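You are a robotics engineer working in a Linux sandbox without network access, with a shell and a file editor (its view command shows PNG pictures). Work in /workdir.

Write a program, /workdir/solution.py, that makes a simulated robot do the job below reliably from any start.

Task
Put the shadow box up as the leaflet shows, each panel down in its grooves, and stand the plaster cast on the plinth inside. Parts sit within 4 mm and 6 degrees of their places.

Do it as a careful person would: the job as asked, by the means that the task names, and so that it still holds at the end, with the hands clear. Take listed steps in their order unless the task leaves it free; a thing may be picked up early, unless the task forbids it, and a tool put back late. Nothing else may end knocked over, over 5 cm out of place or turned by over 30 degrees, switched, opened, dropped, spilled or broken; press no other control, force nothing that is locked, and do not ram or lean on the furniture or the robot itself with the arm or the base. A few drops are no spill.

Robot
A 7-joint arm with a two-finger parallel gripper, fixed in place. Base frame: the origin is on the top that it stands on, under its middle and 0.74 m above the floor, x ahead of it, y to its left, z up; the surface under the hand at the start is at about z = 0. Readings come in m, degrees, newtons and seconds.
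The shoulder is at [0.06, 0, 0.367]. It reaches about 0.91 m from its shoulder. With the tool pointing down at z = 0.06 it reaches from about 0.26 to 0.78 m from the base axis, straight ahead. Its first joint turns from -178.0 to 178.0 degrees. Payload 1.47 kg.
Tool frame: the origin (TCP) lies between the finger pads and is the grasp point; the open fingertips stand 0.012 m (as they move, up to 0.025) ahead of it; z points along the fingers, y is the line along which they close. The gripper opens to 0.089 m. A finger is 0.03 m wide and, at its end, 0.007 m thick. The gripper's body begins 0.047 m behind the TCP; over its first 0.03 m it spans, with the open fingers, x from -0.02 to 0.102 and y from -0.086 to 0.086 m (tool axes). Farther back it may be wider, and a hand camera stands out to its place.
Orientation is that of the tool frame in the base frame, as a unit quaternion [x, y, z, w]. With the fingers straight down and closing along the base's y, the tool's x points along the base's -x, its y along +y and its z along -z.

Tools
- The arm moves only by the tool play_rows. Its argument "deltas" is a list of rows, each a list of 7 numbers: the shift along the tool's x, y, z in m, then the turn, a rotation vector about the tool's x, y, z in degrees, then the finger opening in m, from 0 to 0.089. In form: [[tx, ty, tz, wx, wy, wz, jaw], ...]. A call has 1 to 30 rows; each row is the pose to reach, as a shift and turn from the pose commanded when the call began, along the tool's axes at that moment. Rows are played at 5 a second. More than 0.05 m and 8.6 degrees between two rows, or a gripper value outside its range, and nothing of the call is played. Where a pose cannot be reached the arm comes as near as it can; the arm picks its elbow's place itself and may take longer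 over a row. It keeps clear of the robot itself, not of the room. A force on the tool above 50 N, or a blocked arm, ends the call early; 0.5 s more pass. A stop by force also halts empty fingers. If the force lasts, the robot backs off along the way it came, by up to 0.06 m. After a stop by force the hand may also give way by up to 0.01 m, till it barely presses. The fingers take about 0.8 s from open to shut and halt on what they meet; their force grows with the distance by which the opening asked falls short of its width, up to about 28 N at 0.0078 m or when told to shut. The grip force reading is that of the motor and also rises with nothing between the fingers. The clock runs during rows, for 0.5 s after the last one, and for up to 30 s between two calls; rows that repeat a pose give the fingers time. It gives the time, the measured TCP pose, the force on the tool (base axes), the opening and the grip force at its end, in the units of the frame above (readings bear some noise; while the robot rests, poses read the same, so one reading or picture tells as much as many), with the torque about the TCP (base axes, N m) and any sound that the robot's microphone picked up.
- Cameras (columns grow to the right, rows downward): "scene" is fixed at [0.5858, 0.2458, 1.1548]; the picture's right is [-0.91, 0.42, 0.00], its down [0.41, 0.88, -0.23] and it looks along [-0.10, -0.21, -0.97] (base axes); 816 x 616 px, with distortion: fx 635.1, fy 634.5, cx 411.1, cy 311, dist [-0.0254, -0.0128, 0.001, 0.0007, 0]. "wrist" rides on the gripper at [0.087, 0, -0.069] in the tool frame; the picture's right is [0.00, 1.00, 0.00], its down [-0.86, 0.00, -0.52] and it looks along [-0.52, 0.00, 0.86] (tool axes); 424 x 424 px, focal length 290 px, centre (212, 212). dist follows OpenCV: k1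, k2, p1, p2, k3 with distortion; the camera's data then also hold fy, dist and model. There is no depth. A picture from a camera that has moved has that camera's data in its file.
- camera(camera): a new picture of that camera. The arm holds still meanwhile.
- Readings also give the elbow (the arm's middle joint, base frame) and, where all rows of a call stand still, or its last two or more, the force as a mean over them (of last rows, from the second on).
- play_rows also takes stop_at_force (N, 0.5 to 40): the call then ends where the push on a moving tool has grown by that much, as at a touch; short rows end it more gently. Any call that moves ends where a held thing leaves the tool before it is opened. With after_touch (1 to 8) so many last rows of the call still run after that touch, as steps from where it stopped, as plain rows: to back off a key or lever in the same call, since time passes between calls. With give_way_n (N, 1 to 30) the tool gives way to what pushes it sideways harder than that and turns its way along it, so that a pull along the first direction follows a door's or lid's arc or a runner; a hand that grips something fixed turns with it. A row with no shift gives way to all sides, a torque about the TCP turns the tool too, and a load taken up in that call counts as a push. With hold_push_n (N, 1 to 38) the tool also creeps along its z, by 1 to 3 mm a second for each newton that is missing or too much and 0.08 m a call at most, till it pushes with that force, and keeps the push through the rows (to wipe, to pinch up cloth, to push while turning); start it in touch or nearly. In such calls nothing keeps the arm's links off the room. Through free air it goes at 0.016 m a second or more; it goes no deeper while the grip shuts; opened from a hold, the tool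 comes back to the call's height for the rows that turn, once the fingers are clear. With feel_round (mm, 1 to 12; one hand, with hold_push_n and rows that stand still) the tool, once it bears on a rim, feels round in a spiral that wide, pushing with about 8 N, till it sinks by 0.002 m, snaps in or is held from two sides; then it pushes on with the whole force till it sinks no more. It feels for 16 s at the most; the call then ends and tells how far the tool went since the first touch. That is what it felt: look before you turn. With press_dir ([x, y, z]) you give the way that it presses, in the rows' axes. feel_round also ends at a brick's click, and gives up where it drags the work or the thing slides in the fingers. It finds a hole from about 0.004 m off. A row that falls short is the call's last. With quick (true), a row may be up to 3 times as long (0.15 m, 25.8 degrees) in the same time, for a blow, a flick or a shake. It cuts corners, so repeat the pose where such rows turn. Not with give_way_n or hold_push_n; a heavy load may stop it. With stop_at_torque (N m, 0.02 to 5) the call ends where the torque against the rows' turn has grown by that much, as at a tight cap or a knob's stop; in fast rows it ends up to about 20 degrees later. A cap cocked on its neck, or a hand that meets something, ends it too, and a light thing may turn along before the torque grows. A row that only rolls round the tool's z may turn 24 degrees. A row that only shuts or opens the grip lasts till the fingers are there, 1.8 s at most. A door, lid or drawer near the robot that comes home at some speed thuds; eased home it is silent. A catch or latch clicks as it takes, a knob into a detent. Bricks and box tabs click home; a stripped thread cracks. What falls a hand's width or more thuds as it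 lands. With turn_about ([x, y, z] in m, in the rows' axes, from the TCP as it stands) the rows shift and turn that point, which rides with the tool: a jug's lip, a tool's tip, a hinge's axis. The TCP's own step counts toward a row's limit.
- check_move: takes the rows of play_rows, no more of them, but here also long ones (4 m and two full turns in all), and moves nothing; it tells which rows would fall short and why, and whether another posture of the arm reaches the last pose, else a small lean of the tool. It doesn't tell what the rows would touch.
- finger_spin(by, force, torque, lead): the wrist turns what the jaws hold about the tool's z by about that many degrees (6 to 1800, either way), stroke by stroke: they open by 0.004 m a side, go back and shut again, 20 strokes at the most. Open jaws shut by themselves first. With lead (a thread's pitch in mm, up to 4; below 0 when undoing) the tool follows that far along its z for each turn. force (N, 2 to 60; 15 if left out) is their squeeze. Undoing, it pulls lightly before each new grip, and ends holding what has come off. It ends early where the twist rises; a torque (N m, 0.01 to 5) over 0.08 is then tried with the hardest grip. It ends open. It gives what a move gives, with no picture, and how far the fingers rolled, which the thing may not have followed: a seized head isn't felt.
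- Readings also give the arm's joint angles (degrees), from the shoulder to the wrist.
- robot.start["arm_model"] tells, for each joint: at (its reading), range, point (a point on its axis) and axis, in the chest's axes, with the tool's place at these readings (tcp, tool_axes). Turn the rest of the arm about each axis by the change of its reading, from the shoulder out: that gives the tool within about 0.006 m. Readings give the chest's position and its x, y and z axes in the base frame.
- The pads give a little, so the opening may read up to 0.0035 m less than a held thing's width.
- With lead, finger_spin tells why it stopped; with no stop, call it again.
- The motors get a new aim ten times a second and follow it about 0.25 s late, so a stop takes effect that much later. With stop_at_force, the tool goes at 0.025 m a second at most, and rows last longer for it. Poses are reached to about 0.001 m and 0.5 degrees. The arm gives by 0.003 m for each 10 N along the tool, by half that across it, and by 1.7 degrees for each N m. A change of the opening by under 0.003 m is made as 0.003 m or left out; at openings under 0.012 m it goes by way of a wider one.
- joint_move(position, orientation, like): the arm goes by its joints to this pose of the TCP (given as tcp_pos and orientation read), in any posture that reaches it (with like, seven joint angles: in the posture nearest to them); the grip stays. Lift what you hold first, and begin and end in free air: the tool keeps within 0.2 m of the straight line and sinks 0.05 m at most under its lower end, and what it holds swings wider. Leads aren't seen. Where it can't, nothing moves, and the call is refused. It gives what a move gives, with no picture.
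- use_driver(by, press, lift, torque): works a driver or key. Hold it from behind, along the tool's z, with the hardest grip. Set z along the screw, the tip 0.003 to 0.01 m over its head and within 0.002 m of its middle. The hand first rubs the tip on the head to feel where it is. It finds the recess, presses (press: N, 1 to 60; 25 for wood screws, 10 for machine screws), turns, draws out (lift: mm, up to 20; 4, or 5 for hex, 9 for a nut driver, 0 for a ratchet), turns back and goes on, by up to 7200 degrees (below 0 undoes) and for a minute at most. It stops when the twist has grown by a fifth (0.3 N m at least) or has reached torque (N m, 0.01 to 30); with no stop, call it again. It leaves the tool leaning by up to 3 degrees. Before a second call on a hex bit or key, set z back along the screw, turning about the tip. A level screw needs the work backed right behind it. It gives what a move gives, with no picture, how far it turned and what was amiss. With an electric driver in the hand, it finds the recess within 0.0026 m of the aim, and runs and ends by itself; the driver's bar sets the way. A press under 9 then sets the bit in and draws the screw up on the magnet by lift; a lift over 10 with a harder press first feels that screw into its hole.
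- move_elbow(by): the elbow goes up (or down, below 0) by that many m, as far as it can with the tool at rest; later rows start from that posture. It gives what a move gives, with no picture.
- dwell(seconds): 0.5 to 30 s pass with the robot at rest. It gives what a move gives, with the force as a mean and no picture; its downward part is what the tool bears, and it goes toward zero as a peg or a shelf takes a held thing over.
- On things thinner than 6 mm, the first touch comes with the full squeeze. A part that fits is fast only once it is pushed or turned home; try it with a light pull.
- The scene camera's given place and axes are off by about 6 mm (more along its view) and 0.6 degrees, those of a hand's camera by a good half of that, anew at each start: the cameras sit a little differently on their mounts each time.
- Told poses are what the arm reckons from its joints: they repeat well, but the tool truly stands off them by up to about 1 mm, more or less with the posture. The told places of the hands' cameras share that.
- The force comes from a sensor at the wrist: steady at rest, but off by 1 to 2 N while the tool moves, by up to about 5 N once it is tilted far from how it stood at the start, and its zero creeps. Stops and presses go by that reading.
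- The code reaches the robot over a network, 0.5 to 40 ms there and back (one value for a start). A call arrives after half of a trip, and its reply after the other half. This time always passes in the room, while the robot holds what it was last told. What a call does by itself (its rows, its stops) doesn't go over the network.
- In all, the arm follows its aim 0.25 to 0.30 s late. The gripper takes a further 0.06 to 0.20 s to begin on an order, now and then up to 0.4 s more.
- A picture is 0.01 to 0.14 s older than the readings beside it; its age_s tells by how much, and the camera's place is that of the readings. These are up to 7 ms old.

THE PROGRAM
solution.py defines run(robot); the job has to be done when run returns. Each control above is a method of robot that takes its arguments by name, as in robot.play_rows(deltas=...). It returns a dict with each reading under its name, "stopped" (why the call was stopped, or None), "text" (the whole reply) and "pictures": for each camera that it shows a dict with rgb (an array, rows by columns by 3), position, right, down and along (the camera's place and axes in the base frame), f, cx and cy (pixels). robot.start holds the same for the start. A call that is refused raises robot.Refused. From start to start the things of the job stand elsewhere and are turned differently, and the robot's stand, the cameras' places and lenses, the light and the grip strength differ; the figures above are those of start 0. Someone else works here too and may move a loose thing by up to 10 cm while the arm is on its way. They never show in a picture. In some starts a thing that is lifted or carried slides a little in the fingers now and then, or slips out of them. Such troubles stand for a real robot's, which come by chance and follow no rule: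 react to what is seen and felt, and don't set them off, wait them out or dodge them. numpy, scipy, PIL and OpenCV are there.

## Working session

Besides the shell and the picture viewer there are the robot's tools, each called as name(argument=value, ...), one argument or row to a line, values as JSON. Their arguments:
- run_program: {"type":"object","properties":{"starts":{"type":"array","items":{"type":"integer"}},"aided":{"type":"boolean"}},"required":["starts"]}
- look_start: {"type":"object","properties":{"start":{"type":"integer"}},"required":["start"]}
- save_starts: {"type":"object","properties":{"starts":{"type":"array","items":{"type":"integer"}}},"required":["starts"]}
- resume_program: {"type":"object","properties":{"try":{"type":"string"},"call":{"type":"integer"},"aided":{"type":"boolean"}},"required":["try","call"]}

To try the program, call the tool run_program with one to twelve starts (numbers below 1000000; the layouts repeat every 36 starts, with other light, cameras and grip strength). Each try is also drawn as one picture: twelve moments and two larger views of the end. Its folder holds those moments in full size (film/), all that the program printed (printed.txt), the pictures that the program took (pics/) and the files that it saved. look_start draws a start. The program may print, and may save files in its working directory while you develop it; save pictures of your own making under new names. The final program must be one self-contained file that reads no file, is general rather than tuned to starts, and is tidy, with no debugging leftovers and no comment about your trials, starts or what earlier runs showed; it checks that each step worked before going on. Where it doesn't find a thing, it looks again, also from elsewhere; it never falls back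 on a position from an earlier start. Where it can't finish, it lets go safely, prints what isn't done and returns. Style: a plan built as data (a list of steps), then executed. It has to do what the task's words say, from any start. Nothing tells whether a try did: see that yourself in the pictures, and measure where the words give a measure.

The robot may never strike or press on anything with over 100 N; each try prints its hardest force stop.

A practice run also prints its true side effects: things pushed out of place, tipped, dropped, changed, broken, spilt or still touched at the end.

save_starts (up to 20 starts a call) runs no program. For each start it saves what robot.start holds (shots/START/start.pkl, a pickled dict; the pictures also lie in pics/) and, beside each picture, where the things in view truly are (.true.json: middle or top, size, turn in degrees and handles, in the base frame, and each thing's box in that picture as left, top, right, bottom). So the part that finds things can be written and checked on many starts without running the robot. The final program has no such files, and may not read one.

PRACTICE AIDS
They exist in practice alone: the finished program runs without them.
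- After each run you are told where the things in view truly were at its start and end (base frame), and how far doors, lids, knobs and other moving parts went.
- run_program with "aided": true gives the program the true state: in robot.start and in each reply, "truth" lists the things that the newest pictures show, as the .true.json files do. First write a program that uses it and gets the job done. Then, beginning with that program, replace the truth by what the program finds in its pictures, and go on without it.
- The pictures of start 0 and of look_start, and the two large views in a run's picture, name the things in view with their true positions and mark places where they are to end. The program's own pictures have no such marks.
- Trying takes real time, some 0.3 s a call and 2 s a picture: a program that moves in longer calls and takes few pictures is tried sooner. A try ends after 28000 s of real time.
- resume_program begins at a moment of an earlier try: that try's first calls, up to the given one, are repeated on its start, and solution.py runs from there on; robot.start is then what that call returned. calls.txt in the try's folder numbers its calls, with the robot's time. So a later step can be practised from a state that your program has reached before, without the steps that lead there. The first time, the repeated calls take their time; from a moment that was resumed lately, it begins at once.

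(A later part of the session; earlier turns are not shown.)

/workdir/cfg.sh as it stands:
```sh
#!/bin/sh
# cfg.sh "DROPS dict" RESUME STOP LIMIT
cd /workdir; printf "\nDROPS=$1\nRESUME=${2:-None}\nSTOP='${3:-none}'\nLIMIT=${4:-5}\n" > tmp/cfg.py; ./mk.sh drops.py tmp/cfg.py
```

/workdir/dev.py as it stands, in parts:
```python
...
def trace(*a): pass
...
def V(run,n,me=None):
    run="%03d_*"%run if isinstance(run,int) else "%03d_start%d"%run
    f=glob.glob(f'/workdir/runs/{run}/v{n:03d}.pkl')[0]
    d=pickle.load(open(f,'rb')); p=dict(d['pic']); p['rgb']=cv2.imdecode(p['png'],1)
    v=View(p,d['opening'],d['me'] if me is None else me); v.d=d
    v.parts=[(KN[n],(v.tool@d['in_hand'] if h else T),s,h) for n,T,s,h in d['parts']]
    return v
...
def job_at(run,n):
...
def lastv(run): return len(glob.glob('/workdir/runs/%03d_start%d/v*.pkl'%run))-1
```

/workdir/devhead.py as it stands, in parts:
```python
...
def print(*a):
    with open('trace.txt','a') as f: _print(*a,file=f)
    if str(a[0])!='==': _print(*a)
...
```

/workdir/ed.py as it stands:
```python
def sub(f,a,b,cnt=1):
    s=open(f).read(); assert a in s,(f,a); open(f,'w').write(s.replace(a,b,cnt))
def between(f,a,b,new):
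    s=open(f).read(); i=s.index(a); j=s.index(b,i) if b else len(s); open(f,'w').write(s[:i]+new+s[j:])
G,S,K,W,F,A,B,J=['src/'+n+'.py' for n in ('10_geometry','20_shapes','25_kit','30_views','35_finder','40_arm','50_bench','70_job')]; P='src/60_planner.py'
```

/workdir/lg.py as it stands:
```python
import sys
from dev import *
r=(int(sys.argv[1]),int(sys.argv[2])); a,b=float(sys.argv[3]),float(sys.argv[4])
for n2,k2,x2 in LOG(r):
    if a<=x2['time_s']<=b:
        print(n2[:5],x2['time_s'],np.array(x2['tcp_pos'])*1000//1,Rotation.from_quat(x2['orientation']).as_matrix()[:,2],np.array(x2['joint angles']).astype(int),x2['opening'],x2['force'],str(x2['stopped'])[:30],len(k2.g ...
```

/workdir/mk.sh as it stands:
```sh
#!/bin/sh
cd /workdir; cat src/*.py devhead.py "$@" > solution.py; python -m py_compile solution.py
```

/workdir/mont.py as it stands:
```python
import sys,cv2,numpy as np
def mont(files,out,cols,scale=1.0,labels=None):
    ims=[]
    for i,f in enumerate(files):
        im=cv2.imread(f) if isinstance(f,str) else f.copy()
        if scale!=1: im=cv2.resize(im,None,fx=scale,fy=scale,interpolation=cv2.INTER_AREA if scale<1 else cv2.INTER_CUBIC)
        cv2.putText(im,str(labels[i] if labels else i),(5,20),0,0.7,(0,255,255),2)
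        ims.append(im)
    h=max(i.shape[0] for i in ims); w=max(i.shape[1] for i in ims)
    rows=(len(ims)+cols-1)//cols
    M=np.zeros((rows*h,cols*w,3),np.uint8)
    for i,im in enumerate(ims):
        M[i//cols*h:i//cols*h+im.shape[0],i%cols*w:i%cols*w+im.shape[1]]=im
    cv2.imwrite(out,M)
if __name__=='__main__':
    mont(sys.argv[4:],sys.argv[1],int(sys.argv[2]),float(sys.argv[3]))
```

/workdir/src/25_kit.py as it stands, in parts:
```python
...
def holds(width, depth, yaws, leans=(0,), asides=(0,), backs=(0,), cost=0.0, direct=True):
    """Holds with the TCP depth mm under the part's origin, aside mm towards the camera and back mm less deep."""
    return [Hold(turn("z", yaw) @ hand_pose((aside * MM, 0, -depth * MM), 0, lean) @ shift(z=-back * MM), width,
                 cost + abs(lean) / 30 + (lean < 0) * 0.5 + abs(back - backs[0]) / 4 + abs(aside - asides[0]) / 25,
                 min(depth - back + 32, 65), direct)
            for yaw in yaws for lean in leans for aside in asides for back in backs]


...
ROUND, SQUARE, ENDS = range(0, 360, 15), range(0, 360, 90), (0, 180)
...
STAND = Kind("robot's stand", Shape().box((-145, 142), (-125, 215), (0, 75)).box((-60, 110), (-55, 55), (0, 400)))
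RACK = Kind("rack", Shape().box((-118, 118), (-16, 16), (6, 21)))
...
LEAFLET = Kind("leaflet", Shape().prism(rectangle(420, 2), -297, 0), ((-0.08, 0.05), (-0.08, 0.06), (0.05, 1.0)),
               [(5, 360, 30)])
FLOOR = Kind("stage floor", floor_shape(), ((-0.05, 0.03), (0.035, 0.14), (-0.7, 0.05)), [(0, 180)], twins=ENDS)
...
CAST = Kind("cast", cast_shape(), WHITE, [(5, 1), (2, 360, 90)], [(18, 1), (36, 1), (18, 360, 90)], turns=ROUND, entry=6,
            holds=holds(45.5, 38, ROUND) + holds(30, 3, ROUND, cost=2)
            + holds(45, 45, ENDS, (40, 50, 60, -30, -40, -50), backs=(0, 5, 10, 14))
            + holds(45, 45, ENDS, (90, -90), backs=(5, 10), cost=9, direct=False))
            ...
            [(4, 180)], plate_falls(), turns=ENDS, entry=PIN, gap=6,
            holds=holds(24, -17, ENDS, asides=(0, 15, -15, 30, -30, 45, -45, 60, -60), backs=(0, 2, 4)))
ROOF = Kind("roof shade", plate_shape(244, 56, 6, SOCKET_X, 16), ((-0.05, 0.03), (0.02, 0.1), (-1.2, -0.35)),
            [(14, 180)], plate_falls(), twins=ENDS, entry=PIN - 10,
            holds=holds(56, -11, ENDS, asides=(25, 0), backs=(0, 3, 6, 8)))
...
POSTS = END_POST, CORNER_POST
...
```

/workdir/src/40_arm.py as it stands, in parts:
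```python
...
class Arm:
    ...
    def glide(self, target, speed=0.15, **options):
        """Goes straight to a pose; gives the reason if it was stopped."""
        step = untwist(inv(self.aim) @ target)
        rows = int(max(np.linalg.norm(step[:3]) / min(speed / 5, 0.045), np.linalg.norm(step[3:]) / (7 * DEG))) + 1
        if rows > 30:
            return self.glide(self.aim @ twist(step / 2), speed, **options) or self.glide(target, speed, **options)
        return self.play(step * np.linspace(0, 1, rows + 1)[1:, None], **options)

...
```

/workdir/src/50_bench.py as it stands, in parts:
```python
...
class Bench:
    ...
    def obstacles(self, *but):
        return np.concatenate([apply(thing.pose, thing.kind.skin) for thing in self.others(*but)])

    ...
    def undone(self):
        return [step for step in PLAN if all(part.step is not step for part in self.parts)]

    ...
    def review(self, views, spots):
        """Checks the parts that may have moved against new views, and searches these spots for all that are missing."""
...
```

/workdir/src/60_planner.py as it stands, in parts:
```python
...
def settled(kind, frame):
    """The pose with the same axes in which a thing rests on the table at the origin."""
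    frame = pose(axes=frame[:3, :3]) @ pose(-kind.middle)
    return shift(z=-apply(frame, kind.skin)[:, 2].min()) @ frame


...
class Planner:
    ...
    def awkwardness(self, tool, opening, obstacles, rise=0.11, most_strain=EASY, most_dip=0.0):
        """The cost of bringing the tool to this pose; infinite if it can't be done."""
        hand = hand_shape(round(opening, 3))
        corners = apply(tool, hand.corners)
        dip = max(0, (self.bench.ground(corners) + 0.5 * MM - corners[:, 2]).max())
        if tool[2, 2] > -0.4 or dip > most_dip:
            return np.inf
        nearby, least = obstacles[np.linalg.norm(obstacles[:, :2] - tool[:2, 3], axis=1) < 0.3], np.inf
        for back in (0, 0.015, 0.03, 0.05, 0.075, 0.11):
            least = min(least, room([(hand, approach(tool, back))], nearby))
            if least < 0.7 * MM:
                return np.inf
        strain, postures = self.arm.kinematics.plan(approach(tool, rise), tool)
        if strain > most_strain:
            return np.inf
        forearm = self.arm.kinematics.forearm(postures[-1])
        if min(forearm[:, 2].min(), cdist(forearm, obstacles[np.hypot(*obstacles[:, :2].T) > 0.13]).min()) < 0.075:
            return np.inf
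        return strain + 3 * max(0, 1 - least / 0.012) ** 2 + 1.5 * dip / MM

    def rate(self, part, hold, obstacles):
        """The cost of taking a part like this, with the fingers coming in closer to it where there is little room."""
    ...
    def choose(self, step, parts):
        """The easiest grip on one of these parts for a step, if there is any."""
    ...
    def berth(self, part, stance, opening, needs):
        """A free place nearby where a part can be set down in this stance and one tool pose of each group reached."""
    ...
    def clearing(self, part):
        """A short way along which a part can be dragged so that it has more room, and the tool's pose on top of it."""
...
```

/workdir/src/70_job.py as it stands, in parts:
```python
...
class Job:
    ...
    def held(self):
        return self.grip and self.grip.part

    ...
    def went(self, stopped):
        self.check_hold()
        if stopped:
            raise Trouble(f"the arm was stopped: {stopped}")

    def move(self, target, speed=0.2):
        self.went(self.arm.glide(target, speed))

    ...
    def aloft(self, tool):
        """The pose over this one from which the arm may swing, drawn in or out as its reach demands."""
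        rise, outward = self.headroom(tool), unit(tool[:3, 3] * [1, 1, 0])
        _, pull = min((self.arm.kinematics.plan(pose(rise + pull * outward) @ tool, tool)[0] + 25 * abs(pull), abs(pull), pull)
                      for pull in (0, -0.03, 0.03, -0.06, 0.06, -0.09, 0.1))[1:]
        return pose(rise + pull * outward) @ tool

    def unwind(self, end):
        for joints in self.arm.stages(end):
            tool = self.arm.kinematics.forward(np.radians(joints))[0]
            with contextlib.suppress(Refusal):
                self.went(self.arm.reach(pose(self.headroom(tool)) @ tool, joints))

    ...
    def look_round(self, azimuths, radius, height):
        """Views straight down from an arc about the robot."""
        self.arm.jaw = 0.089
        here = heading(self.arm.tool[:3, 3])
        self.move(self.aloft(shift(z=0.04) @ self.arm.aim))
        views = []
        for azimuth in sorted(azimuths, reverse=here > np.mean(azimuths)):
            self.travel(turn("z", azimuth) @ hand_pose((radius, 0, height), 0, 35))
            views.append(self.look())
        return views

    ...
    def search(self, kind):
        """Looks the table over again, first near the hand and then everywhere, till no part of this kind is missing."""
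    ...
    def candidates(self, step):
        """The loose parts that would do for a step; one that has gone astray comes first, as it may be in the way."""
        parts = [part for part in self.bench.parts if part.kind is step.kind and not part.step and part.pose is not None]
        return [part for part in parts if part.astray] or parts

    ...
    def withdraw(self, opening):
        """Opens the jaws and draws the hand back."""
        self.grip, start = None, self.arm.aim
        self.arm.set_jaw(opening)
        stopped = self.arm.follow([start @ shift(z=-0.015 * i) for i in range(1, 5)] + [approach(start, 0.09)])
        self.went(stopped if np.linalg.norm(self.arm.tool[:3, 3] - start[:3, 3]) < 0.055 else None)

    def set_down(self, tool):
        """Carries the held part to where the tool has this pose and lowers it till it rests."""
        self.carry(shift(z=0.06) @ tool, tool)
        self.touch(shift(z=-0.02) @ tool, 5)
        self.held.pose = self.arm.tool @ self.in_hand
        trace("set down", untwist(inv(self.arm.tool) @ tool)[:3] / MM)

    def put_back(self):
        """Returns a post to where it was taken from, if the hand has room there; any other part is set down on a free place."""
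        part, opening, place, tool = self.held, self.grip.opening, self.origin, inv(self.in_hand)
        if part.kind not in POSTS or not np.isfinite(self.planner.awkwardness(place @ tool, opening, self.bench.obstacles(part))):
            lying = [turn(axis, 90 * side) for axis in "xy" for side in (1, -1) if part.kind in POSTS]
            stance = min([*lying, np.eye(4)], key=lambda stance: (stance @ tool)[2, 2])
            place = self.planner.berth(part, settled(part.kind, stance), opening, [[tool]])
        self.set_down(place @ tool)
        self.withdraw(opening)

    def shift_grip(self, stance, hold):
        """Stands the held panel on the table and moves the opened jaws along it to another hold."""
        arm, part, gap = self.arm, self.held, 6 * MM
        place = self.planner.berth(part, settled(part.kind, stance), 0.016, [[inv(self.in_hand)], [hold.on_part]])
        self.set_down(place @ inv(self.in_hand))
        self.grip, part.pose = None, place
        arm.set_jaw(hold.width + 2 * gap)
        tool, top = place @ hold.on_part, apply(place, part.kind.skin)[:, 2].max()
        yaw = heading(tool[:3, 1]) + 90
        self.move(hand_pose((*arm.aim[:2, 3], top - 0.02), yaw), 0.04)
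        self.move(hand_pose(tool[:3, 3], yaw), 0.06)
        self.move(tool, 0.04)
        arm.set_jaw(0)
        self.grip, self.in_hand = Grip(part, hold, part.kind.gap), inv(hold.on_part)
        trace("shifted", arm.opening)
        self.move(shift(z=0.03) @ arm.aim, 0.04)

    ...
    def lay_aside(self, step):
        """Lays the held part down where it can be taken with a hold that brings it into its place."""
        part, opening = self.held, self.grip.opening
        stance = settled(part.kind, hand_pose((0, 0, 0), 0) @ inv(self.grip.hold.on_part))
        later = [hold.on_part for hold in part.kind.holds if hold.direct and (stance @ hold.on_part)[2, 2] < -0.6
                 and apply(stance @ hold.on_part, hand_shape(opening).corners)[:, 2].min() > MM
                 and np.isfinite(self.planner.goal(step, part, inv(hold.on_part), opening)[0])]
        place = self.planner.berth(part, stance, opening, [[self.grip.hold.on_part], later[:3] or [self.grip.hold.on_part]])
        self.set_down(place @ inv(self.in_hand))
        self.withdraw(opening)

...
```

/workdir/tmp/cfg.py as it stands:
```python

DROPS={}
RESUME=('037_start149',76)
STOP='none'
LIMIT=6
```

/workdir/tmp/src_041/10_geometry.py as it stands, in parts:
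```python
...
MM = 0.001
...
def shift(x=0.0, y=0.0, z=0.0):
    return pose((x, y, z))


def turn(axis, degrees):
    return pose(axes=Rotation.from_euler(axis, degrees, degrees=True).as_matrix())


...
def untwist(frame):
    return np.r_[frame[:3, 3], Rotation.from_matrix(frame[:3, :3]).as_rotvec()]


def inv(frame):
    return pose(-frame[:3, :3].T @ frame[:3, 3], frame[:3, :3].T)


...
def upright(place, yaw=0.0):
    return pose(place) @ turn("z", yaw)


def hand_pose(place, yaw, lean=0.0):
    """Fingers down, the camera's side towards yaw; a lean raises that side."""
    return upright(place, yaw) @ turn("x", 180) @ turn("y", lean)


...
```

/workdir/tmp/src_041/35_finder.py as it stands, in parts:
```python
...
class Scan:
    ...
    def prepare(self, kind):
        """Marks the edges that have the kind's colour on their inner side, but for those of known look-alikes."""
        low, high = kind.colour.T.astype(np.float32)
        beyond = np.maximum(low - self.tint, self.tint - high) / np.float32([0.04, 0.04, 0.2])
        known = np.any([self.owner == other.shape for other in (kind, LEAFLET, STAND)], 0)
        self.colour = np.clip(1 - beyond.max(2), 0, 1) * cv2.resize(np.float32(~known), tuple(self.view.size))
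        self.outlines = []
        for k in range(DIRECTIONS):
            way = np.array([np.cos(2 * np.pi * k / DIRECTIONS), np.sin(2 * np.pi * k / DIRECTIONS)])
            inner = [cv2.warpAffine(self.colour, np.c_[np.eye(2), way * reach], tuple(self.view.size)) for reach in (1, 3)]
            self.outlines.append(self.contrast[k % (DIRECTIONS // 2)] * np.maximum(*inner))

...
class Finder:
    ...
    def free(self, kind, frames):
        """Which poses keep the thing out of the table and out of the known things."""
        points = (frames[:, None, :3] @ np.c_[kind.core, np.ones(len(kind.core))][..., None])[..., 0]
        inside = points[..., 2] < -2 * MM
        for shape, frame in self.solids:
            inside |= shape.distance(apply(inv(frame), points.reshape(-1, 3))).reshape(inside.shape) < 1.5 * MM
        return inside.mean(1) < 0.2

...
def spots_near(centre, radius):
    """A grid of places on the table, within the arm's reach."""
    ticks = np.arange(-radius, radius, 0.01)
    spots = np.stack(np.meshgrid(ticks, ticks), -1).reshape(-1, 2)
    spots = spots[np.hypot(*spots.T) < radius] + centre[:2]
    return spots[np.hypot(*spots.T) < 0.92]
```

View /workdir/tmp/a.png

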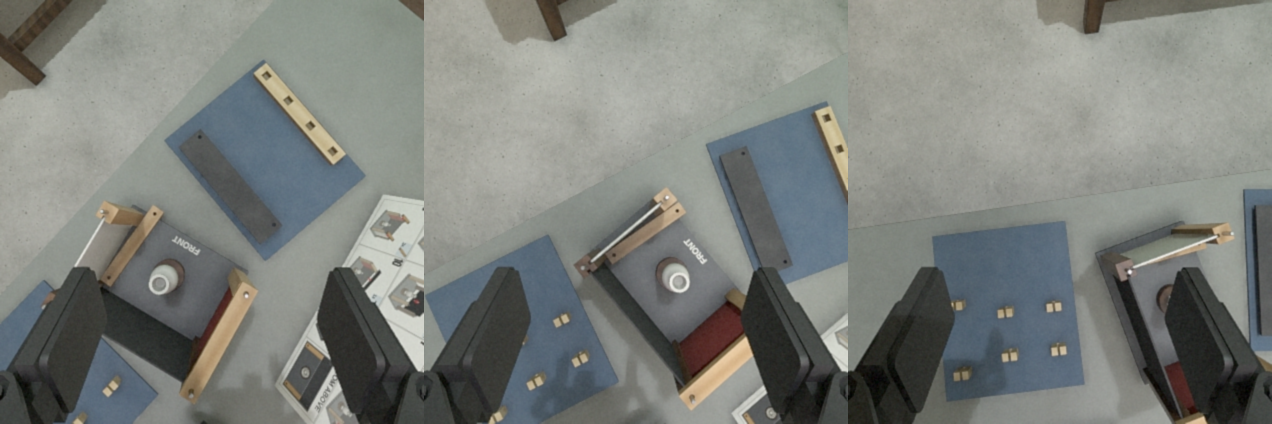

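```bash
cd /workdir; python lg.py 48 328 638 650; python - <<'EOF'
from ed import *
sub(F,"for other in (kind, LEAFLET, STAND)]","for other in (kind, LEAFLET, STAND, RACK)]")
sub(F,"""reshape(inside.shape) < 1.5 * MM
""","""reshape(inside.shape) < (-2 * MM if shape is FLOOR.shape else 1.5 * MM)
""")
sub(K,"""60, -60), backs=(0, 2, 4)))""","""60, -60), backs=(0, 2, 4))
            + [hold for lean, back in ((25, 27), (-25, 27), (45, 35), (-45, 35), (60, 44))
               for hold in holds(24, 5, ENDS, (lean,), (0, 40, -40, 62, -62, 74, -74), (back,), cost=8, direct=False)])""")
between(J,'''    def put_back(self):''','''    def shift_grip(''','''    def stance(self):
        """The way of standing or lying on the table in which the held part leaves the hand most nearly upright."""
        kind, tool = self.held.kind, inv(self.in_hand)
        lying = [turn(axis, 90 * side) for axis in "xy" for side in (1, -1) if kind in POSTS or kind is CAST and not self.grip.hold.direct]
        return settled(kind, min([*lying, np.eye(4)], key=lambda stance: (stance @ tool)[2, 2]))

    def put_back(self):
        """Returns a post to where it was taken from, if the hand has room there; any other part is set down on a free place."""
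        part, opening, place, tool = self.held, self.grip.opening, self.origin, inv(self.in_hand)
        if part.kind not in POSTS or not np.isfinite(self.planner.awkwardness(place @ tool, opening, self.bench.obstacles(part))):
            place = self.planner.berth(part, self.stance(), opening, [[tool]])
        self.set_down(place @ tool)
        self.withdraw(opening)

''')
sub(J,'''        part, opening = self.held, self.grip.opening
        stance = settled(part.kind, hand_pose((0, 0, 0), 0) @ inv(self.grip.hold.on_part))
''','''        part, opening, stance = self.held, self.grip.opening, self.stance()
''')
sub(J,'''    def unwind(self, end):''','''    def rise(self, extra=0.0):
        """Takes the hand up clear of all things; at the end of the arm's reach it may fall a little short."""
        top = self.aloft(shift(z=extra) @ self.arm.aim)
        if top[2, 3] > self.arm.aim[2, 3] + 0.01:
            stopped = self.arm.glide(top, 0.2)
            self.went(stopped if self.arm.aim[2, 3] < top[2, 3] - 0.03 - extra else None)

    def unwind(self, end):''')
sub(J,'''        arm = self.arm
        start, end = self.aloft(arm.aim), self.aloft(target)
        if start[2, 3] > arm.aim[2, 3] + 0.01:
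            stopped = arm.glide(start, 0.2)
            self.went(stopped if arm.aim[2, 3] < start[2, 3] - 0.03 else None)
''','''        arm, end = self.arm, self.aloft(target)
        self.rise()
''')
sub(J,"self.move(self.aloft(shift(z=0.04) @ self.arm.aim))","self.rise(0.04)",2)
EOF
export OMP_NUM_THREADS=1 OPENBLAS_NUM_THREADS=1; python - <<'EOF'
from dev import *
import dev,time
dev.trace=lambda *a:print(*[ (untwist(x)/U if isinstance(x,np.ndarray) and x.shape==(4,4) else (x.share,x.sought) if isinstance(x,Fit) else x) for x in a])
j,v=job_at((48,328),57); b=j.bench
views=[V((48,328),n) for n in (57,58,59)]
b.review(views,spots_near(np.array([0.44,-0.23]),0.3))
step=b.undone()[0]; p=j.candidates(step)[0]
p.pose=upright((0.429,-0.252,0.028),-83)
t=time.time(); g=j.planner.choose(step,[p]); print(time.time()-t)
print(j.planner.clearing(p))
EOF
```

```text
play_ 639.9 [ 339. -653.   49.] [-0.08  0.01 -1.  ] [-64  82  -4  28   0  71 123] 0.0355 [0.1, 1.0, 0.7] None 8
play_ 641.6 [ 339. -653.   49.] [-0.08  0.01 -1.  ] [-64  82  -4  28   0  71 123] 0.0 [0.1, 1.2, 0.5] None 2
play_ 643.2 [ 339. -653.   49.] [-0.08  0.01 -1.  ] [-64  82  -4  28   0  71 123] 0.036 [0.2, 1.0, 0.3] None 2
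play_ 644.7 [ 344. -654.  138.] [-0.08  0.01 -1.  ] [-64  74  -4  29   0  78 123] 0.036 [-0.1, 0.8, -0.2] None 5
play_ 646.5 [ 344. -652.  193.] [-0.08  0.01 -1.  ] [-64  72  -5  24   1  85 123] 0.0888 [0.2, 1.2, 0.4] None 4
play_ 647.6 [ 342. -650.  212.] [-0.08  0.01 -1.  ] [-64  70  -5  24   1  86 122] 0.0888 [0.0, 0.9, 0.2] None 2
review roof shade (np.float64(0.7383484881283596), np.float64(136.60119047619048)) [-0.17  0.41 -0.31  0.08 -0.13 -0.25]
review cast (np.float64(0.6456451723595353), np.float64(26.95897435897436)) [-0.61 -0.15  0.1  -0.    0.03 -0.  ]
find tie rail 1.0575206108123907 [ 429.21 -248.68   30.82   -0.89   -0.23   95.51]
   fit (np.float64(0.8523805014837138), np.float64(110.18463203463205)) [ 429.27 -252.21   25.36    0.46   -0.12   97.09]
choose 13.860311800500329 [  98.75   -0.     19.75   -0.   -135.     -0.  ] 0.036000000000000004 False
3.601719617843628
(array([[ 0.03, -0.99,  0.1 ,  0.43],
       [-0.82,  0.03,  0.56, -0.32],
       [-0.56, -0.1 , -0.82,  0.06],
       [ 0.  ,  0.  ,  0.  ,  1.  ]]), array([-0.02, -0.1 ,  0.  ]))
```

```bash
cd /workdir; ./cfg.sh "{'left tie rail':3,'right tie rail':3,'roof shade':3}" None none 8
```

```text
(no output)
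```

run_program(
  starts=[330,331,332,333],
  aided=true,
)

```text
start 330: the program ran to its end; ended at 852 s after 565 calls; force stops 0; side effects: none; picture: runs/049_start330/film.png
truly, at the start (base frame, m): stage floor middle [0.368, -0.227, 0.014], turned -23.0 degrees; corner post middle [0.492, -0.634, 0.099], turned 90.0 degrees; corner post middle [0.362, -0.634, 0.099], turned 90.0 degrees; end post middle [0.427, -0.634, 0.099], turned 90.0 degrees; end post middle [0.297, -0.633, 0.099], turned 90.0 degrees; back panel middle [0.33, 0.151, 0.083], turned 179.0 degrees; side panel middle [0.329, 0.061, 0.083], turned 179.0 degrees; side panel middle [0.328, -0.029, 0.083], turned 179.0 degrees; tie rail middle [0.363, -0.573, 0.011], turned 165.0 degrees; tie rail middle [0.392, -0.516, 0.011], turned 180.0 degrees; roof shade middle [0.373, -0.44, 0.017], turned 180.0 degrees; turning plinth middle [0.456, -0.029, 0.017], turned -143.0 degrees; plaster cast middle [0.501, 0.117, 0.052], turned -31.0 degrees
truly, at the end (base frame, m): stage floor middle [0.368, -0.227, 0.014], turned -23.0 degrees; corner post middle [0.497, -0.204, 0.096], turned -112.0 degrees; corner post middle [0.294, -0.118, 0.096], turned -22.0 degrees; end post middle [0.441, -0.336, 0.096], turned 157.0 degrees; end post middle [0.238, -0.251, 0.096], turned 157.0 degrees; side panel middle [0.267, -0.184, 0.093], turned 67.0 degrees; side panel middle [0.47, -0.27, 0.093], turned -113.0 degrees; tie rail middle [0.266, -0.184, 0.173], turned 67.0 degrees; tie rail middle [0.495, -0.288, 0.164], turned -138.0 degrees; roof shade middle [0.39, -0.176, 0.177], turned -23.0 degrees; turning plinth middle [0.362, -0.238, 0.029], turned 180.0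 degrees; plaster cast middle [0.363, -0.238, 0.08], turned -55.0 degrees; parts board middle [0.369, 0.063, 0.014], turned 89.0 degrees
DROP left tie rail 12 44 0.0
left tie rail: the tie rail slipped out of the fingers
DROP left tie rail 20 32 0.0
left tie rail: the tie rail slipped out of the fingers
DROP left tie rail 6 17 0.0
left tie rail: the tie rail slipped out of the fingers
DROP right tie rail 1 19 0.0
right tie rail: the tie rail slipped out of the fingers
DROP right tie rail 2 20 0.0
right tie rail: the tie rail slipped out of the fingers
DROP right tie rail 0 19 0.0
right tie rail: the tie rail slipped out of the fingers
DROP roof shade 17 29 0.0
roof shade: the roof shade slipped out of the fingers
DROP roof shade 1 18 0.0
roof shade: the roof shade slipped out of the fingers
DROP roof shade 13 19 0.0
roof shade: the roof shade slipped out of the fingers

start 331: the program ran to its end; ended at 767 s after 490 calls; force stops 0; side effects: stage roof was dropped, not set down; picture: runs/049_start331/film.png
truly, at the start (base frame, m): stage floor middle [0.422, -0.228, 0.014], turned -67.0 degrees; corner post middle [0.47, -0.644, 0.099], turned 97.0 degrees; corner post middle [0.341, -0.659, 0.099], turned 97.0 degrees; end post middle [0.406, -0.652, 0.099], turned 97.0 degrees; end post middle [0.277, -0.667, 0.099], turned 97.0 degrees; back panel middle [0.315, 0.158, 0.083], turned 180.0 degrees; side panel middle [0.315, 0.068, 0.083], turned 180.0 degrees; side panel middle [0.315, -0.022, 0.083], turned 180.0 degrees; tie rail middle [0.387, -0.598, 0.011], turned 20.0 degrees; tie rail middle [0.357, -0.538, 0.011], turned -173.0 degrees; roof shade middle [0.328, -0.465, 0.017], turned -173.0 degrees; turning plinth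 middle [0.519, 0.059, 0.016], turned -29.0 degrees; plaster cast middle [0.49, 0.179, 0.052], turned -123.0 degrees; leaflet middle [0.029, -0.452, 0.133], turned 91.0 degrees; parts board middle [0.339, -0.555, 0.011], turned 97.0 degrees
truly, at the end (base frame, m): stage floor middle [0.422, -0.228, 0.014], turned -67.0 degrees; corner post middle [0.532, -0.302, 0.096], turned -157.0 degrees; corner post middle [0.445, -0.099, 0.096], turned -66.0 degrees; end post middle [0.398, -0.358, 0.096], turned 114.0 degrees; end post middle [0.313, -0.155, 0.096], turned 113.0 degrees; back panel middle [0.489, -0.201, 0.093], turned 113.0 degrees; side panel middle [0.38, -0.127, 0.093], turned 23.0 degrees; tie rail middle [0.461, -0.324, 0.184], turned 28.0 degrees; tie rail middle [0.38, -0.127, 0.173], turned 23.0 degrees; roof shade middle [0.435, -0.113, 0.187], turned 113.0 degrees; turning plinth middle [0.411, -0.233, 0.029], turned -153.0 degrees; plaster cast middle [0.412, -0.234, 0.08], turned 169.0 degrees; parts board middle [0.355, 0.07, 0.014], turned 90.0 degrees
DROP left tie rail 9 27 0.0
left tie rail: the tie rail slipped out of the fingers
DROP left tie rail 10 20 0.0
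left tie rail: the tie rail slipped out of the fingers
DROP left tie rail 6 25 0.0
left tie rail: the tie rail slipped out of the fingers
DROP right tie rail 19 20 0.0
right tie rail: the tie rail slipped out of the fingers
DROP roof shade 5 22 0.0
roof shade: the roof shade slipped out of the fingers
DROP roof shade 7 21 0.0
roof shade: the roof shade slipped out of the fingers
DROP roof shade 29 42 0.0
roof shade: the roof shade slipped out of the fingers

start 332: the program ran to its end; ended at 620 s after 367 calls; force stops 0; side effects: none; picture: runs/049_start332/film.png
truly, at the start (base frame, m): stage floor middle [0.419, -0.174, 0.014], turned 83.0 degrees; corner post middle [0.497, -0.574, 0.099], turned 92.0 degrees; corner post middle [0.367, -0.578, 0.099], turned 92.0 degrees; end post middle [0.432, -0.576, 0.099], turned 92.0 degrees; end post middle [0.302, -0.58, 0.099], turned 92.0 degrees; back panel middle [0.315, 0.208, 0.083], turned 180.0 degrees; side panel middle [0.315, 0.118, 0.083], turned 180.0 degrees; side panel middle [0.315, 0.028, 0.083], turned 180.0 degrees; tie rail middle [0.347, -0.509, 0.011], turned 180.0 degrees; tie rail middle [0.393, -0.459, 0.011], turned -178.0 degrees; roof shade middle [0.371, -0.384, 0.017], turned -178.0 degrees; turning plinth middle [0.492, 0.098, 0.017], turned 135.0 degrees; plaster cast middle [0.345, 0.17, 0.052], turned -176.0 degrees; leaflet middle [-0.027, -0.428, 0.133], turned 76.0 degrees; parts board middle [0.374, -0.474, 0.011], turned 92.0 degrees
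truly, at the end (base frame, m): stage floor middle [0.419, -0.174, 0.014], turned 83.0 degrees; corner post middle [0.36, -0.056, 0.096], turned -6.0 degrees; corner post middle [0.335, -0.275, 0.096], turned 83.0 degrees; end post middle [0.478, -0.291, 0.096], turned -97.0 degrees; end post middle [0.503, -0.073, 0.096], turned -97.0 degrees; back panel middle [0.348, -0.166, 0.093], turned -96.0 degrees; side panel middle [0.407, -0.284, 0.093], turned 174.0 degrees; side panel middle [0.431, -0.065, 0.093], turned 174.0 degrees; tie rail middle [0.347, -0.509, 0.011], turned 180.0 degrees; tie rail middle [0.386, -0.196, 0.023], turned -76.0 degrees; roof shade middle [0.371, -0.383, 0.017], turned -179.0 degrees; turning plinth middle [0.431, -0.175, 0.029], turned -126.0 degrees; plaster cast middle [0.431, -0.174, 0.08], turned -77.0 degrees
DROP left tie rail 30 33 0.0
left tie rail: the tie rail slipped out of the fingers
DROP left tie rail 18 21 0.0
left tie rail: the tie rail slipped out of the fingers
DROP left tie rail 16 17 0.0
left tie rail: the tie rail slipped out of the fingers
left tie rail: there is no way to take the tie rail
left tie rail: there is no way to take the tie rail
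enough at left tie rail

start 333: the program crashed; ended at 565 s after 352 calls; force stops 0; side effects: none; picture: runs/049_start333/film.png
truly, at the start (base frame, m): stage floor middle [0.379, -0.108, 0.014], turned 18.0 degrees; corner post middle [0.448, -0.532, 0.099], turned 85.0 degrees; corner post middle [0.319, -0.52, 0.099], turned 85.0 degrees; end post middle [0.384, -0.526, 0.099], turned 85.0 degrees; end post middle [0.254, -0.514, 0.099], turned 85.0 degrees; back panel middle [0.315, 0.258, 0.083], turned 180.0 degrees; side panel middle [0.315, 0.168, 0.083], turned 180.0 degrees; side panel middle [0.315, 0.078, 0.083], turned 180.0 degrees; tie rail middle [0.32, -0.466, 0.011], turned -3.0 degrees; tie rail middle [0.36, -0.405, 0.011], turned 175.0 degrees; roof shade middle [0.347, -0.328, 0.017], turned 175.0 degrees; turning plinth middle [0.504, 0.166, 0.017], turned 67.0 degrees; plaster cast middle [0.489, 0.287, 0.052], turned -148.0 degrees; parts board middle [0.339, -0.417, 0.011], turned 85.0 degrees; parts board middle [0.355, 0.17, 0.014], turned 90.0 degrees
truly, at the end (base frame, m): stage floor middle [0.379, -0.108, 0.014], turned 18.0 degrees; corner post middle [0.461, -0.004, 0.096], turned -72.0 degrees; corner post middle [0.252, -0.074, 0.096], turned 18.0 degrees; end post middle [0.297, -0.211, 0.096], turned -162.0 degrees; end post middle [0.506, -0.142, 0.096], turned -162.0 degrees; back panel middle [0.356, -0.039, 0.093], turned 18.0 degrees; side panel middle [0.275, -0.143, 0.093], turned 108.0 degrees; side panel middle [0.484, -0.072, 0.093], turned -72.0 degrees; tie rail middle [0.336, -0.416, 0.011], turned 32.0 degrees; tie rail middle [0.275, -0.143, 0.173], turned 108.0 degrees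; roof shade middle [0.348, -0.328, 0.017], turned 175.0 degrees; turning plinth middle [0.383, -0.119, 0.029], turned 30.0 degrees; plaster cast middle [0.384, -0.12, 0.08], turned 172.0 degrees; parts board middle [0.339, -0.417, 0.011], turned 85.0 degrees; leaflet middle [-0.027, -0.406, 0.133], turned 94.0 degrees
back panel: the back panel slipped out of the fingers
DROP left tie rail 2 20 0.0
left tie rail: the tie rail slipped out of the fingers
DROP left tie rail 7 21 0.0
left tie rail: the tie rail slipped out of the fingers
DROP left tie rail 0 20 0.0
left tie rail: the tie rail slipped out of the fingers
Traceback (most recent call last):
  File "solution.py", line 2133, in run
    try: job.work()
         ~~~~~~~~^^
  File "solution.py", line 2003, in work
    self.tackle(step)
    ~~~~~~~~~~~^^^^^^
  File "solution.py", line 2107, in _t
    _tackle(job,step)
    ~~~~~~~^^^^^^^^^^
  File "solution.py", line 1991, in tackle
    self.seat(step)
    ~~~~~~~~~^^^^^^
  File "solution.py", line 2097, in _drop_seat
    arm.state=arm.robot.play_rows(deltas=[[*map(float,s[:3]),*np.degrees(s[3:]).tolist(),0.0 if i+k<n else w] for i,s in enumerate(steps)]); arm.aim=arm.tool
              ~~~~~~~~~~~~~~~~~~~^^^^^^^^^^^^^^^^^^^^^^^^^^^^^^^^^^^^^^^^^^^^^^^^^^^^^^^^^^^^^^^^^^^^^^^^^^^^^^^^^^^^^^^^^^^^^^^^^^^^^^^^^^
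  File "solution.py", line 2066, in f
    x=getattr(s.r,n)(**k)
Refused: row 1 steps farther than a row can; nothing moved
```

```bash
cd /workdir; sed -n '/DROP right tie rail 0/,$p' runs/049_start330/trace.txt | grep -v "review\|^==\|held:\|ways\|still" | cut -c1-150 | head -70
```

```text
DROP right tie rail 0 19 0.0
  t598 v91 LOST: time_s: 597.5; tcp_pos: [0.4009, -0.4885, 0.0993]; orientation: [0.998, 0.068, -0.001, -0.001]; force: [-0.2, 0.4, 0.1]; mean force: 
right tie rail: the tie rail slipped out of the fingers
  t605 v94 find: tie rail 1.6428 [ 393.1 -503.2 10.51 3.22 -1.36 3.17]
  t605 v94    fit: share 0.95 sup 128 [ 394.83 -503.68 15.33 3.41 -0.04 3.17]
  t605 v94 choose: 0.9910 [ 0. 0. 17. 180. 0. 0.] 0.0360 True
  t611 v95 pick: share 0.94 sup 298 [-0.68 0.15 -0.16 -0.77 0.07 -0.02]
  t614 v96 pick: share 0.82 sup 488 [ 0.07 -0.42 -0.15 1.39 0.2 -0.02]
  t619 v97 grip: 0.0241 [-0.2, -0.1, 0.2]
  t620 v97 lift: 0.0241 0.5000
  t625 v98 TRUTH: tie rail [ 0.31  0.94 -1.57] 0
  t625 v98 slid: share 0.83 sup 158 [ 0.24 0.11 0.06 -0.03 -0.31 -0.04] 69
  t625 v98 built: share 0.60 sup 399 [-0.27 -0.4 0. -0.01 0. 0.12]
  t633 v98 down: [ 0.76 -0.46 -1.02] [-0.4, -0.1, 0.1] True
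  t636 v99 pick: share 0.96 sup 153 [-0.41 -0.3 -0.94 0.02 0.41 -0.1 ]
  t636 v99 choose: 0.0021 [ 25. 0. 11. 180. 0. 0.] 0.0720 True
  t642 v100 pick: share 0.74 sup 239 [-0.61 1.88 0.24 0.67 0.08 0.33]
  t645 v101 pick: share 0.74 sup 464 [-0.05 0.09 -0.55 0.04 -0.01 -0.03]
  t650 v102 grip: 0.0560 [-0.3, 0.4, 0.4]
  t651 v102 lift: 0.0560 0.9000
DROP roof shade 17 29 0.0
  t660 v102 LOST: time_s: 660.2; tcp_pos: [0.3894, -0.2746, 0.2506]; orientation: [0.779, -0.627, 0.0, 0.0]; force: [-0.2, 0.2, 0.4]; mean force: [-0.
roof shade: the roof shade slipped out of the fingers
  t666 v105 find: roof shade 1.0887 [ 385.74 -315.81 41.44 15.96 4.65 -123.53]
  t666 v105    fit: share 0.64 sup 220 [ 389.57 -312.47 34.61 2.47 -7.28 55.99]
  t666 v105 choose: inf None None None
  t672 v106 pick: share 0.53 sup 405 [-0.04 -0.16 -1.51 0.47 1.34 0.08]
  t672 v106 choose: inf None None None
  t672 v106 drag: [ 336.74 -391.81 49.03 127.28 -127.28 -0. ] [-22.5  -38.97   0.  ]
  t676 v107 pick: share 0.75 sup 455 [ 0.68 -0.8 -9.4 0.61 5.97 -0.55]
  t688 v108 pick: share 0.65 sup 52 [16.35 2.15 2.31 -1.05 -4.92 -1.9 ]
  t688 v108 choose: 3.0084 [-25. 0. 11. 0. 180. 0.] 0.0720 True
  t692 v109 pick: share 0.56 sup 275 [12.28 1.31 -1.56 1.35 3.22 1.97]
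  t692 v109 choose: inf None None None
  t692 v109 drag: [ 353.13 -368.88 49.25 46.59 -173.87 -0. ] [-12.5  -21.65   0.  ]
  t699 v110 pick: share 0.62 sup 409 [ 8.57 0.1 -2.69 -0.26 1.48 -0.03]
  t709 v111 pick: share 0.75 sup 150 [13.38 -1.74 -2.55 -0.22 -4.36 -0.08]
  t709 v111 choose: inf None None None
  t714 v112 pick: share 0.72 sup 282 [-0.02 0.51 4.22 3.26 -1.18 0.16]
  t714 v112 choose: 4.3758 [-25. 0. 17. 0. 180. 0.] 0.0720 True
  t718 v113 pick: share 0.64 sup 530 [ 0.06 0.23 -0.49 -0.46 0.31 0.04]
  t721 v114 pick: share 0.62 sup 763 [ 0.03 0.19 -0.24 -0.58 -0.07 -0.03]
  t726 v115 grip: 0.0560 [-0.5, 0.5, 0.8]
  t727 v115 lift: 0.0560 0.5000
DROP roof shade 1 18 0.0
  t731 v115 LOST: time_s: 731.4; tcp_pos: [0.3691, -0.3513, 0.2074]; orientation: [-0.469, 0.882, 0.023, 0.043]; force: [-0.2, 0.3, 0.0]; mean force: 
roof shade: the roof shade slipped out of the fingers
  t738 v118 find: roof shade 1.0620 [ 383.38 -327.17 26.96 -6.15 -1.68 56.72]
  t738 v118    fit: share 0.71 sup 205 [ 383.84 -326.91 23.82 -3.23 -1.43 57. ]
  t738 v118 choose: inf None None None
  t745 v119 pick: share 0.75 sup 389 [-0.24 -0.21 -0.13 3.99 0.12 0.16]
  t745 v119 choose: inf None None None
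  t745 v119 drag: [ 354.85 -372.18 49.22 46.59 -173.87 -0. ] [-22.5  -38.97   0.  ]
  t751 v120 pick: share 0.72 sup 562 [-0.61 0.05 -0.61 0.6 -0.59 -0.08]
  t762 v121 pick: share 0.47 sup 167 [ 0.88 1.68 -5.32 -0.48 -4.75 -0.15]
  t762 v121 choose: 1.1162 [ 0. 0. 11. 180. 0. 0.] 0.0720 True
  t770 v122 pick: share 0.49 sup 320 [9.16 0.45 1.8 2.49 0.01 0.15]
  t772 v123 pick: share 0.52 sup 453 [ 0.07 0.12 -0.04 -0.16 -0.38 0.04]
  t778 v124 grip: 0.0560 [-0.2, 0.9, 0.7]
  t779 v124 lift: 0.0560 0.9000
DROP roof shade 13 19 0.0
  t786 v124 LOST: time_s: 785.7; tcp_pos: [0.3853, -0.2067, 0.259]; orientation: [0.996, -0.084, 0.007, 0.0]; force: [-0.3, 0.1, 0.6]; mean force: [-0
roof shade: the roof shade slipped out of the fingers
  t793 v127 find: roof shade 0.9346 [ 375.62 -301.83 29.5 -0.25 2.44 43.4 ]
  t793 v127    fit: share 0.58 sup 185 [ 374.89 -302.03 28.41 -3.21 -0.27 -137.36]
  t793 v127 choose: inf None None None
  t798 v128 pick: share 0.68 sup 402 [13.45 0.9 -5.28 -1.15 2.49 0.22]
  t798 v128 choose: 2.8122 [ 25. 0. 17. 180. 0. 0.] 0.0720 True
  t803 v129 pick: share 0.67 sup 631 [ 0.13 -0.34 -0.32 1.26 -0.03 0.01]
  t806 v130 pick: share 0.65 sup 842 [ 0.02 -0.23 0.04 0.19 0.07 0.04]
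```

```bash
cd /workdir; sed -n '/DROP right tie rail/,$p' runs/049_start331/trace.txt | grep -v "review\|^==\|held:\|ways\|still" | cut -c1-150 | head -70
```

```text
DROP right tie rail 19 20 0.0
  t590 v84 LOST: time_s: 589.6; tcp_pos: [0.4659, -0.3299, 0.2531]; orientation: [0.98, 0.199, 0.001, -0.002]; force: [0.2, -0.1, 0.1]; mean force: [0
right tie rail: the tie rail slipped out of the fingers
  t596 v87 find: tie rail 1.4048 [ 463.01 -330.28 181.88 1.61 -0.09 23.86]
  t596 v87    fit: share 0.93 sup 97 [ 464.03 -329.67 179.2 -0.02 0.14 23. ]
  t596 v87 choose: 0.0004 [ 25. 0. 11. 180. 0. 0.] 0.0720 True
  t603 v88 pick: share 0.75 sup 233 [ 0.83 0.46 -2.05 0.6 0.2 0.07]
  t606 v89 pick: share 0.77 sup 460 [ 0.14 0.17 0.03 0.41 0.05 -0.04]
  t610 v90 grip: 0.0560 [-0.1, -0.3, 0.5]
  t612 v90 lift: 0.0560 0.4000
DROP roof shade 5 22 0.0
  t617 v90 LOST: time_s: 617.2; tcp_pos: [0.3369, -0.4231, 0.2504]; orientation: [-0.23, 0.973, -0.001, 0.002]; force: [0.0, -0.3, 0.4]; mean force: [
roof shade: the roof shade slipped out of the fingers
  t624 v93 find: roof shade 1.6176 [ 338.73 -450.65 23.15 3.47 1.08 17.92]
  t624 v93    fit: share 0.76 sup 230 [ 337.95 -450.59 23.12 -2.14 0.82 -161.38]
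  t624 v93 choose: 0.0291 [ 25. 0. 11. 180. 0. 0.] 0.0720 True
  t632 v94 pick: share 0.77 sup 467 [ 0.84 0.23 -3.1 2.18 1.6 0.19]
  t635 v95 pick: share 0.73 sup 691 [ 0.02 -0.11 -0.31 -1.46 -0.09 -0.07]
  t640 v96 grip: 0.0560 [-0.3, -0.1, 0.6]
  t642 v96 lift: 0.0560 0.6000
DROP roof shade 7 21 0.0
  t648 v96 LOST: time_s: 647.7; tcp_pos: [0.3626, -0.3936, 0.2507]; orientation: [-0.388, 0.922, 0.0, 0.0]; force: [-0.4, 0.0, 0.3]; mean force: [-0.4
roof shade: the roof shade slipped out of the fingers
  t654 v99 find: roof shade 1.7922 [ 450.13 -435.84 19.87 6.54 1.29 54.58]
  t654 v99    fit: share 0.91 sup 148 [ 449.75 -435.06 19.23 9.75 2.9 54.97]
  t654 v99 choose: 1.3159 [-25. 0. 14. 0. 180. 0.] 0.0720 True
  t662 v100 pick: share 0.78 sup 381 [-0.75 0.74 0.15 -0.98 0.53 -0.28]
  t665 v101 pick: share 0.80 sup 626 [-0.02 -0.07 -0.21 0.12 -0.12 -0.01]
  t670 v102 grip: 0.0560 [-0.5, 0.1, 0.8]
  t672 v102 lift: 0.0560 0.5000
DROP roof shade 29 42 0.0
  t682 v102 LOST: time_s: 681.8; tcp_pos: [0.457, -0.2543, 0.2568]; orientation: [0.899, 0.437, 0.006, 0.021]; force: [-0.2, -0.2, 0.5]; mean force: [
roof shade: the roof shade slipped out of the fingers
  t689 v105 find: roof shade 0.7716 [ 396.01 -308.18 30.13 -2.38 -1.49 22.77]
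  t689 v105    fit: share 0.71 sup 158 [ 397.4 -307.88 26.74 0.23 -0.44 -157.83]
  t689 v105 choose: inf None None None
  t696 v106 pick: share 0.71 sup 286 [-0.12 0.13 -1.44 -0.45 0.4 -0.1 ]
  t696 v106 choose: inf None None None
  t696 v106 drag: [ 308.34 -344.13 49.54 0. 180. 0. ] [-65.78 -23.94   0.  ]
  t704 v107 pick: share 0.73 sup 380 [ 0.57 -0.49 -1.97 0.92 -0.25 0.14]
  t712 v108 pick: share 0.86 sup 98 [-0.98 -0.19 0.27 1.24 0.71 0.26]
  t712 v108 choose: inf None None None
  t717 v109 pick: share 0.76 sup 220 [ 0.53 0.02 -0.95 -0.81 -1.18 -0.07]
  t717 v109 choose: inf None None None
  t717 v109 drag: [ 308.04 -344.16 48.25 46.59 -173.87 -0. ] [-65.78 -23.94   0.  ]
  t723 v110 pick: share 0.68 sup 313 [-0.03 -0.03 0.43 -0.31 -0.11 -0.15]
  t735 v111 pick: share 0.38 sup 95 [ 2.26 2.04 -1.45 0.26 1.18 -0.13]
  t735 v111 choose: 0.8103 [ 25. 0. 11. 180. 0. 0.] 0.0720 True
  t739 v112 pick: share 0.39 sup 337 [ 1.72 -0.16 1.18 -0.26 0.51 0.16]
  t742 v113 pick: share 0.41 sup 558 [-0.27 -0.06 0.96 0.36 -0.69 -0.07]
  t747 v114 grip: 0.0560 [0.1, -0.1, 0.7]
  t748 v114 lift: 0.0560 0.7000
  t753 v115 TRUTH: roof shade [-71.29  -0.28   1.17] 179
  t753 v115 slid: share 0.64 sup 158 [29.62 0.35 -0.66 -0.05 0.68 0.18] 38
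  t753 v115 REPLAN: [29.91 -0.29 0.03 -0.05 -0.95 -0.18]
  t756 v116 TRUTH: roof shade [-101.2    -1.22    0.92] 180
  t756 v116 slid: share 0.66 sup 159 [ 0.62 -0.05 0.2 0.04 -0.21 -0.06] 42
  t756 v116 built: share 0.91 sup 195 [ 1.23 0.42 -0. 0.01 0.01 -0.16]
  t763 v116 down: [ 0.55  0.01 -6.78] [-0.1, 0.2, 3.0] False
  t766 v117 pick: share 0.40 sup 193 [ 0.16 -0.23 -0.79 0.01 0.52 -0.6 ]
```

```bash
cd /workdir; cat > t10.py <<'EOF'
import glob,re,sys,collections,numpy as np
D=collections.defaultdict(list)
for a in sys.argv[1:]:
  for f in sorted(glob.glob('runs/%03d_start*/trace.txt'%int(a))):
    L=open(f).read().split('\n'); step=None
    for i,l in enumerate(L):
        if l.startswith('=='): step=l.split()[-1]
        m=re.search(r'down: \[(.*?)\] \[(.*?)\] (\w+)',l)
        if m and (' pick:' in L[i+1] or 'press' in L[i+1]):
            k=i+1+('press' in L[i+1]); s=re.search(r'share ([\d.]+) sup (\d+)',L[k])
            if s: D[step].append((float(m[1].split()[2]),m[3]=='True',float(s[1]),int(s[2]),f[5:17]))
for k,v in D.items():
    print(k,len(v),'down',np.percentile([x[0] for x in v],[0,5,50,95,100]).round(1),'share',np.percentile([x[2] for x in v],[0,5,25,50]).round(2),'sup',min(x[3] for x in v))
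    print('    ',[x for x in v if not x[1] or x[0]<-3 or x[2]<0.55][:14])
EOF
python t10.py 44 45 46 47 48 49
```

```text
post 102 down [-1.1 -0.8 -0.3  0.3  0.5] share [0.69 0.77 0.82 0.85] sup 52
     []
plinth 27 down [-3.1 -2.3 -0.2  0.2  2.5] share [0.27 0.61 0.66 0.69] sup 114
     [(-3.07, True, 0.27, 157, '044_start275')]
cast 24 down [-0.   0.   0.4  0.8  2.7] share [0.83 0.84 0.86 0.88] sup 90
     []
panel 72 down [-4.7 -1.3 -0.1  1.  12.7] share [0.4  0.44 0.52 0.57] sup 80
     [(-0.28, True, 0.52, 138, '044_start243'), (0.28, True, 0.44, 94, '044_start243'), (0.78, True, 0.53, 94, '044_start243'), (0.18, True, 0.49, 141, '044_start244'), (-0.0, True, 0.54, 92, '044_start244'), (-1.22, True, 0.43, 124, '044_start245'), (0.01, True, 0.41, 92, '044_start245'), (-1.1, True, 0.45, 142, '044_start275'), (-0.31, True, 0.54, 124, '045_start247'), (0.84, True, 0.43, 94, '045_start248'), (0.09, True, 0.5, 92, '045_start251'), (-0.68, True, 0.5, 138, '045_start281'), (-0.27, True, 0.51, 94, '045_start281'), (-4.67, True, 0.83, 138, '046_start262')]
rail 44 down [-1.1 -1.  -0.6 -0.2 -0. ] share [0.84 0.86 0.9  0.92] sup 127
     []
shade 23 down [-6.8 -6.5 -0.3  0.1  0.2] share [0.4  0.61 0.8  0.82] sup 184
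     [(-6.09, False, 0.77, 184, '049_start330'), (-6.52, False, 0.59, 232, '049_start330'), (-6.78, False, 0.4, 193, '049_start331')]
```

```bash
cd /workdir; export OMP_NUM_THREADS=1 OPENBLAS_NUM_THREADS=1; python - <<'EOF'
from dev import *
for s,a in ((330,99),(331,85)):
  last=None
  for n in range(a,lastv((49,s))+1):
    v=V((49,s),n); x=[(t['name'],t['centre'],t['tilt'],t['yaw']) for t in v.d['truth'] if 'rail' in t['name']]
    if x!=last: print(s,n,x)
    last=x
EOF
sed -n '/DROP left tie rail 16/,$p' runs/049_start332/trace.txt | grep -v "review\|^==\|held:\|ways\|still" | cut -c1-150 | head -20
```

```text
330 99 [('tie rail', [0.469, -0.27, 0.173], 0, -113.0)]
330 103 [('tie rail', [0.267, -0.184, 0.173], 180, 67.0), ('tie rail', [0.469, -0.271, 0.173], 0, -113.0)]
330 125 [('tie rail', [0.267, -0.184, 0.173], 180, 67.0), ('tie rail', [0.494, -0.288, 0.164], 10, -138.0)]
330 137 [('tie rail', [0.266, -0.184, 0.173], 180, 67.0), ('tie rail', [0.494, -0.288, 0.164], 10, -138.0)]
330 138 [('tie rail', [0.266, -0.184, 0.173], 180, 67.0), ('tie rail', [0.495, -0.288, 0.164], 10, -138.0)]
331 85 [('tie rail', [0.465, -0.33, 0.173], 0, 23.0), ('tie rail', [0.38, -0.127, 0.173], 180, 23.0)]
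331 103 [('tie rail', [0.458, -0.318, 0.173], 0, 33.0), ('tie rail', [0.38, -0.127, 0.173], 180, 23.0)]
331 115 [('tie rail', [0.461, -0.324, 0.184], 8, 28.0), ('tie rail', [0.38, -0.127, 0.173], 180, 23.0)]
DROP left tie rail 16 17 0.0
  t548 v77 LOST: time_s: 548.5; tcp_pos: [0.4068, -0.2835, 0.2535]; orientation: [0.056, 0.998, -0.001, -0.003]; force: [-0.4, 0.5, 0.3]; mean force: 
left tie rail: the tie rail slipped out of the fingers
  t556 v80 find: tie rail 1.3524 [ 388.16 -194.47 38.99 -0.92 -1.83 -76.69]
  t556 v80    fit: share 0.94 sup 94 [ 387.02 -196.06 28.77 0.48 -1.28 -76.26]
  t556 v80 choose: inf None None None
  t566 v81 pick: share 0.96 sup 175 [ 0.02 -0.19 -0.63 -0.39 0.16 -0.05]
  t566 v81 choose: inf None None None
left tie rail: there is no way to take the tie rail
  t588 v84 find: tie rail 1.8393 [ 386.85 -195.66 32.45 -2.05 -2.73 102.63]
  t588 v84    fit: share 0.95 sup 114 [ 387.15 -196.14 27.58 -1.13 -1. 103.63]
  t588 v84 choose: inf None None None
  t594 v85 pick: share 0.96 sup 194 [-0.13 0.09 0.07 1.08 0.03 0.01]
  t594 v85 choose: inf None None None
left tie rail: there is no way to take the tie rail
  t617 v88 find: tie rail 1.8533 [ 387.67 -196.6 31.44 3.29 2.75 104.47]
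  t617 v88    fit: share 0.97 sup 133 [ 387.13 -196.46 28.05 2.29 2.68 103.61]
enough at left tie rail
```

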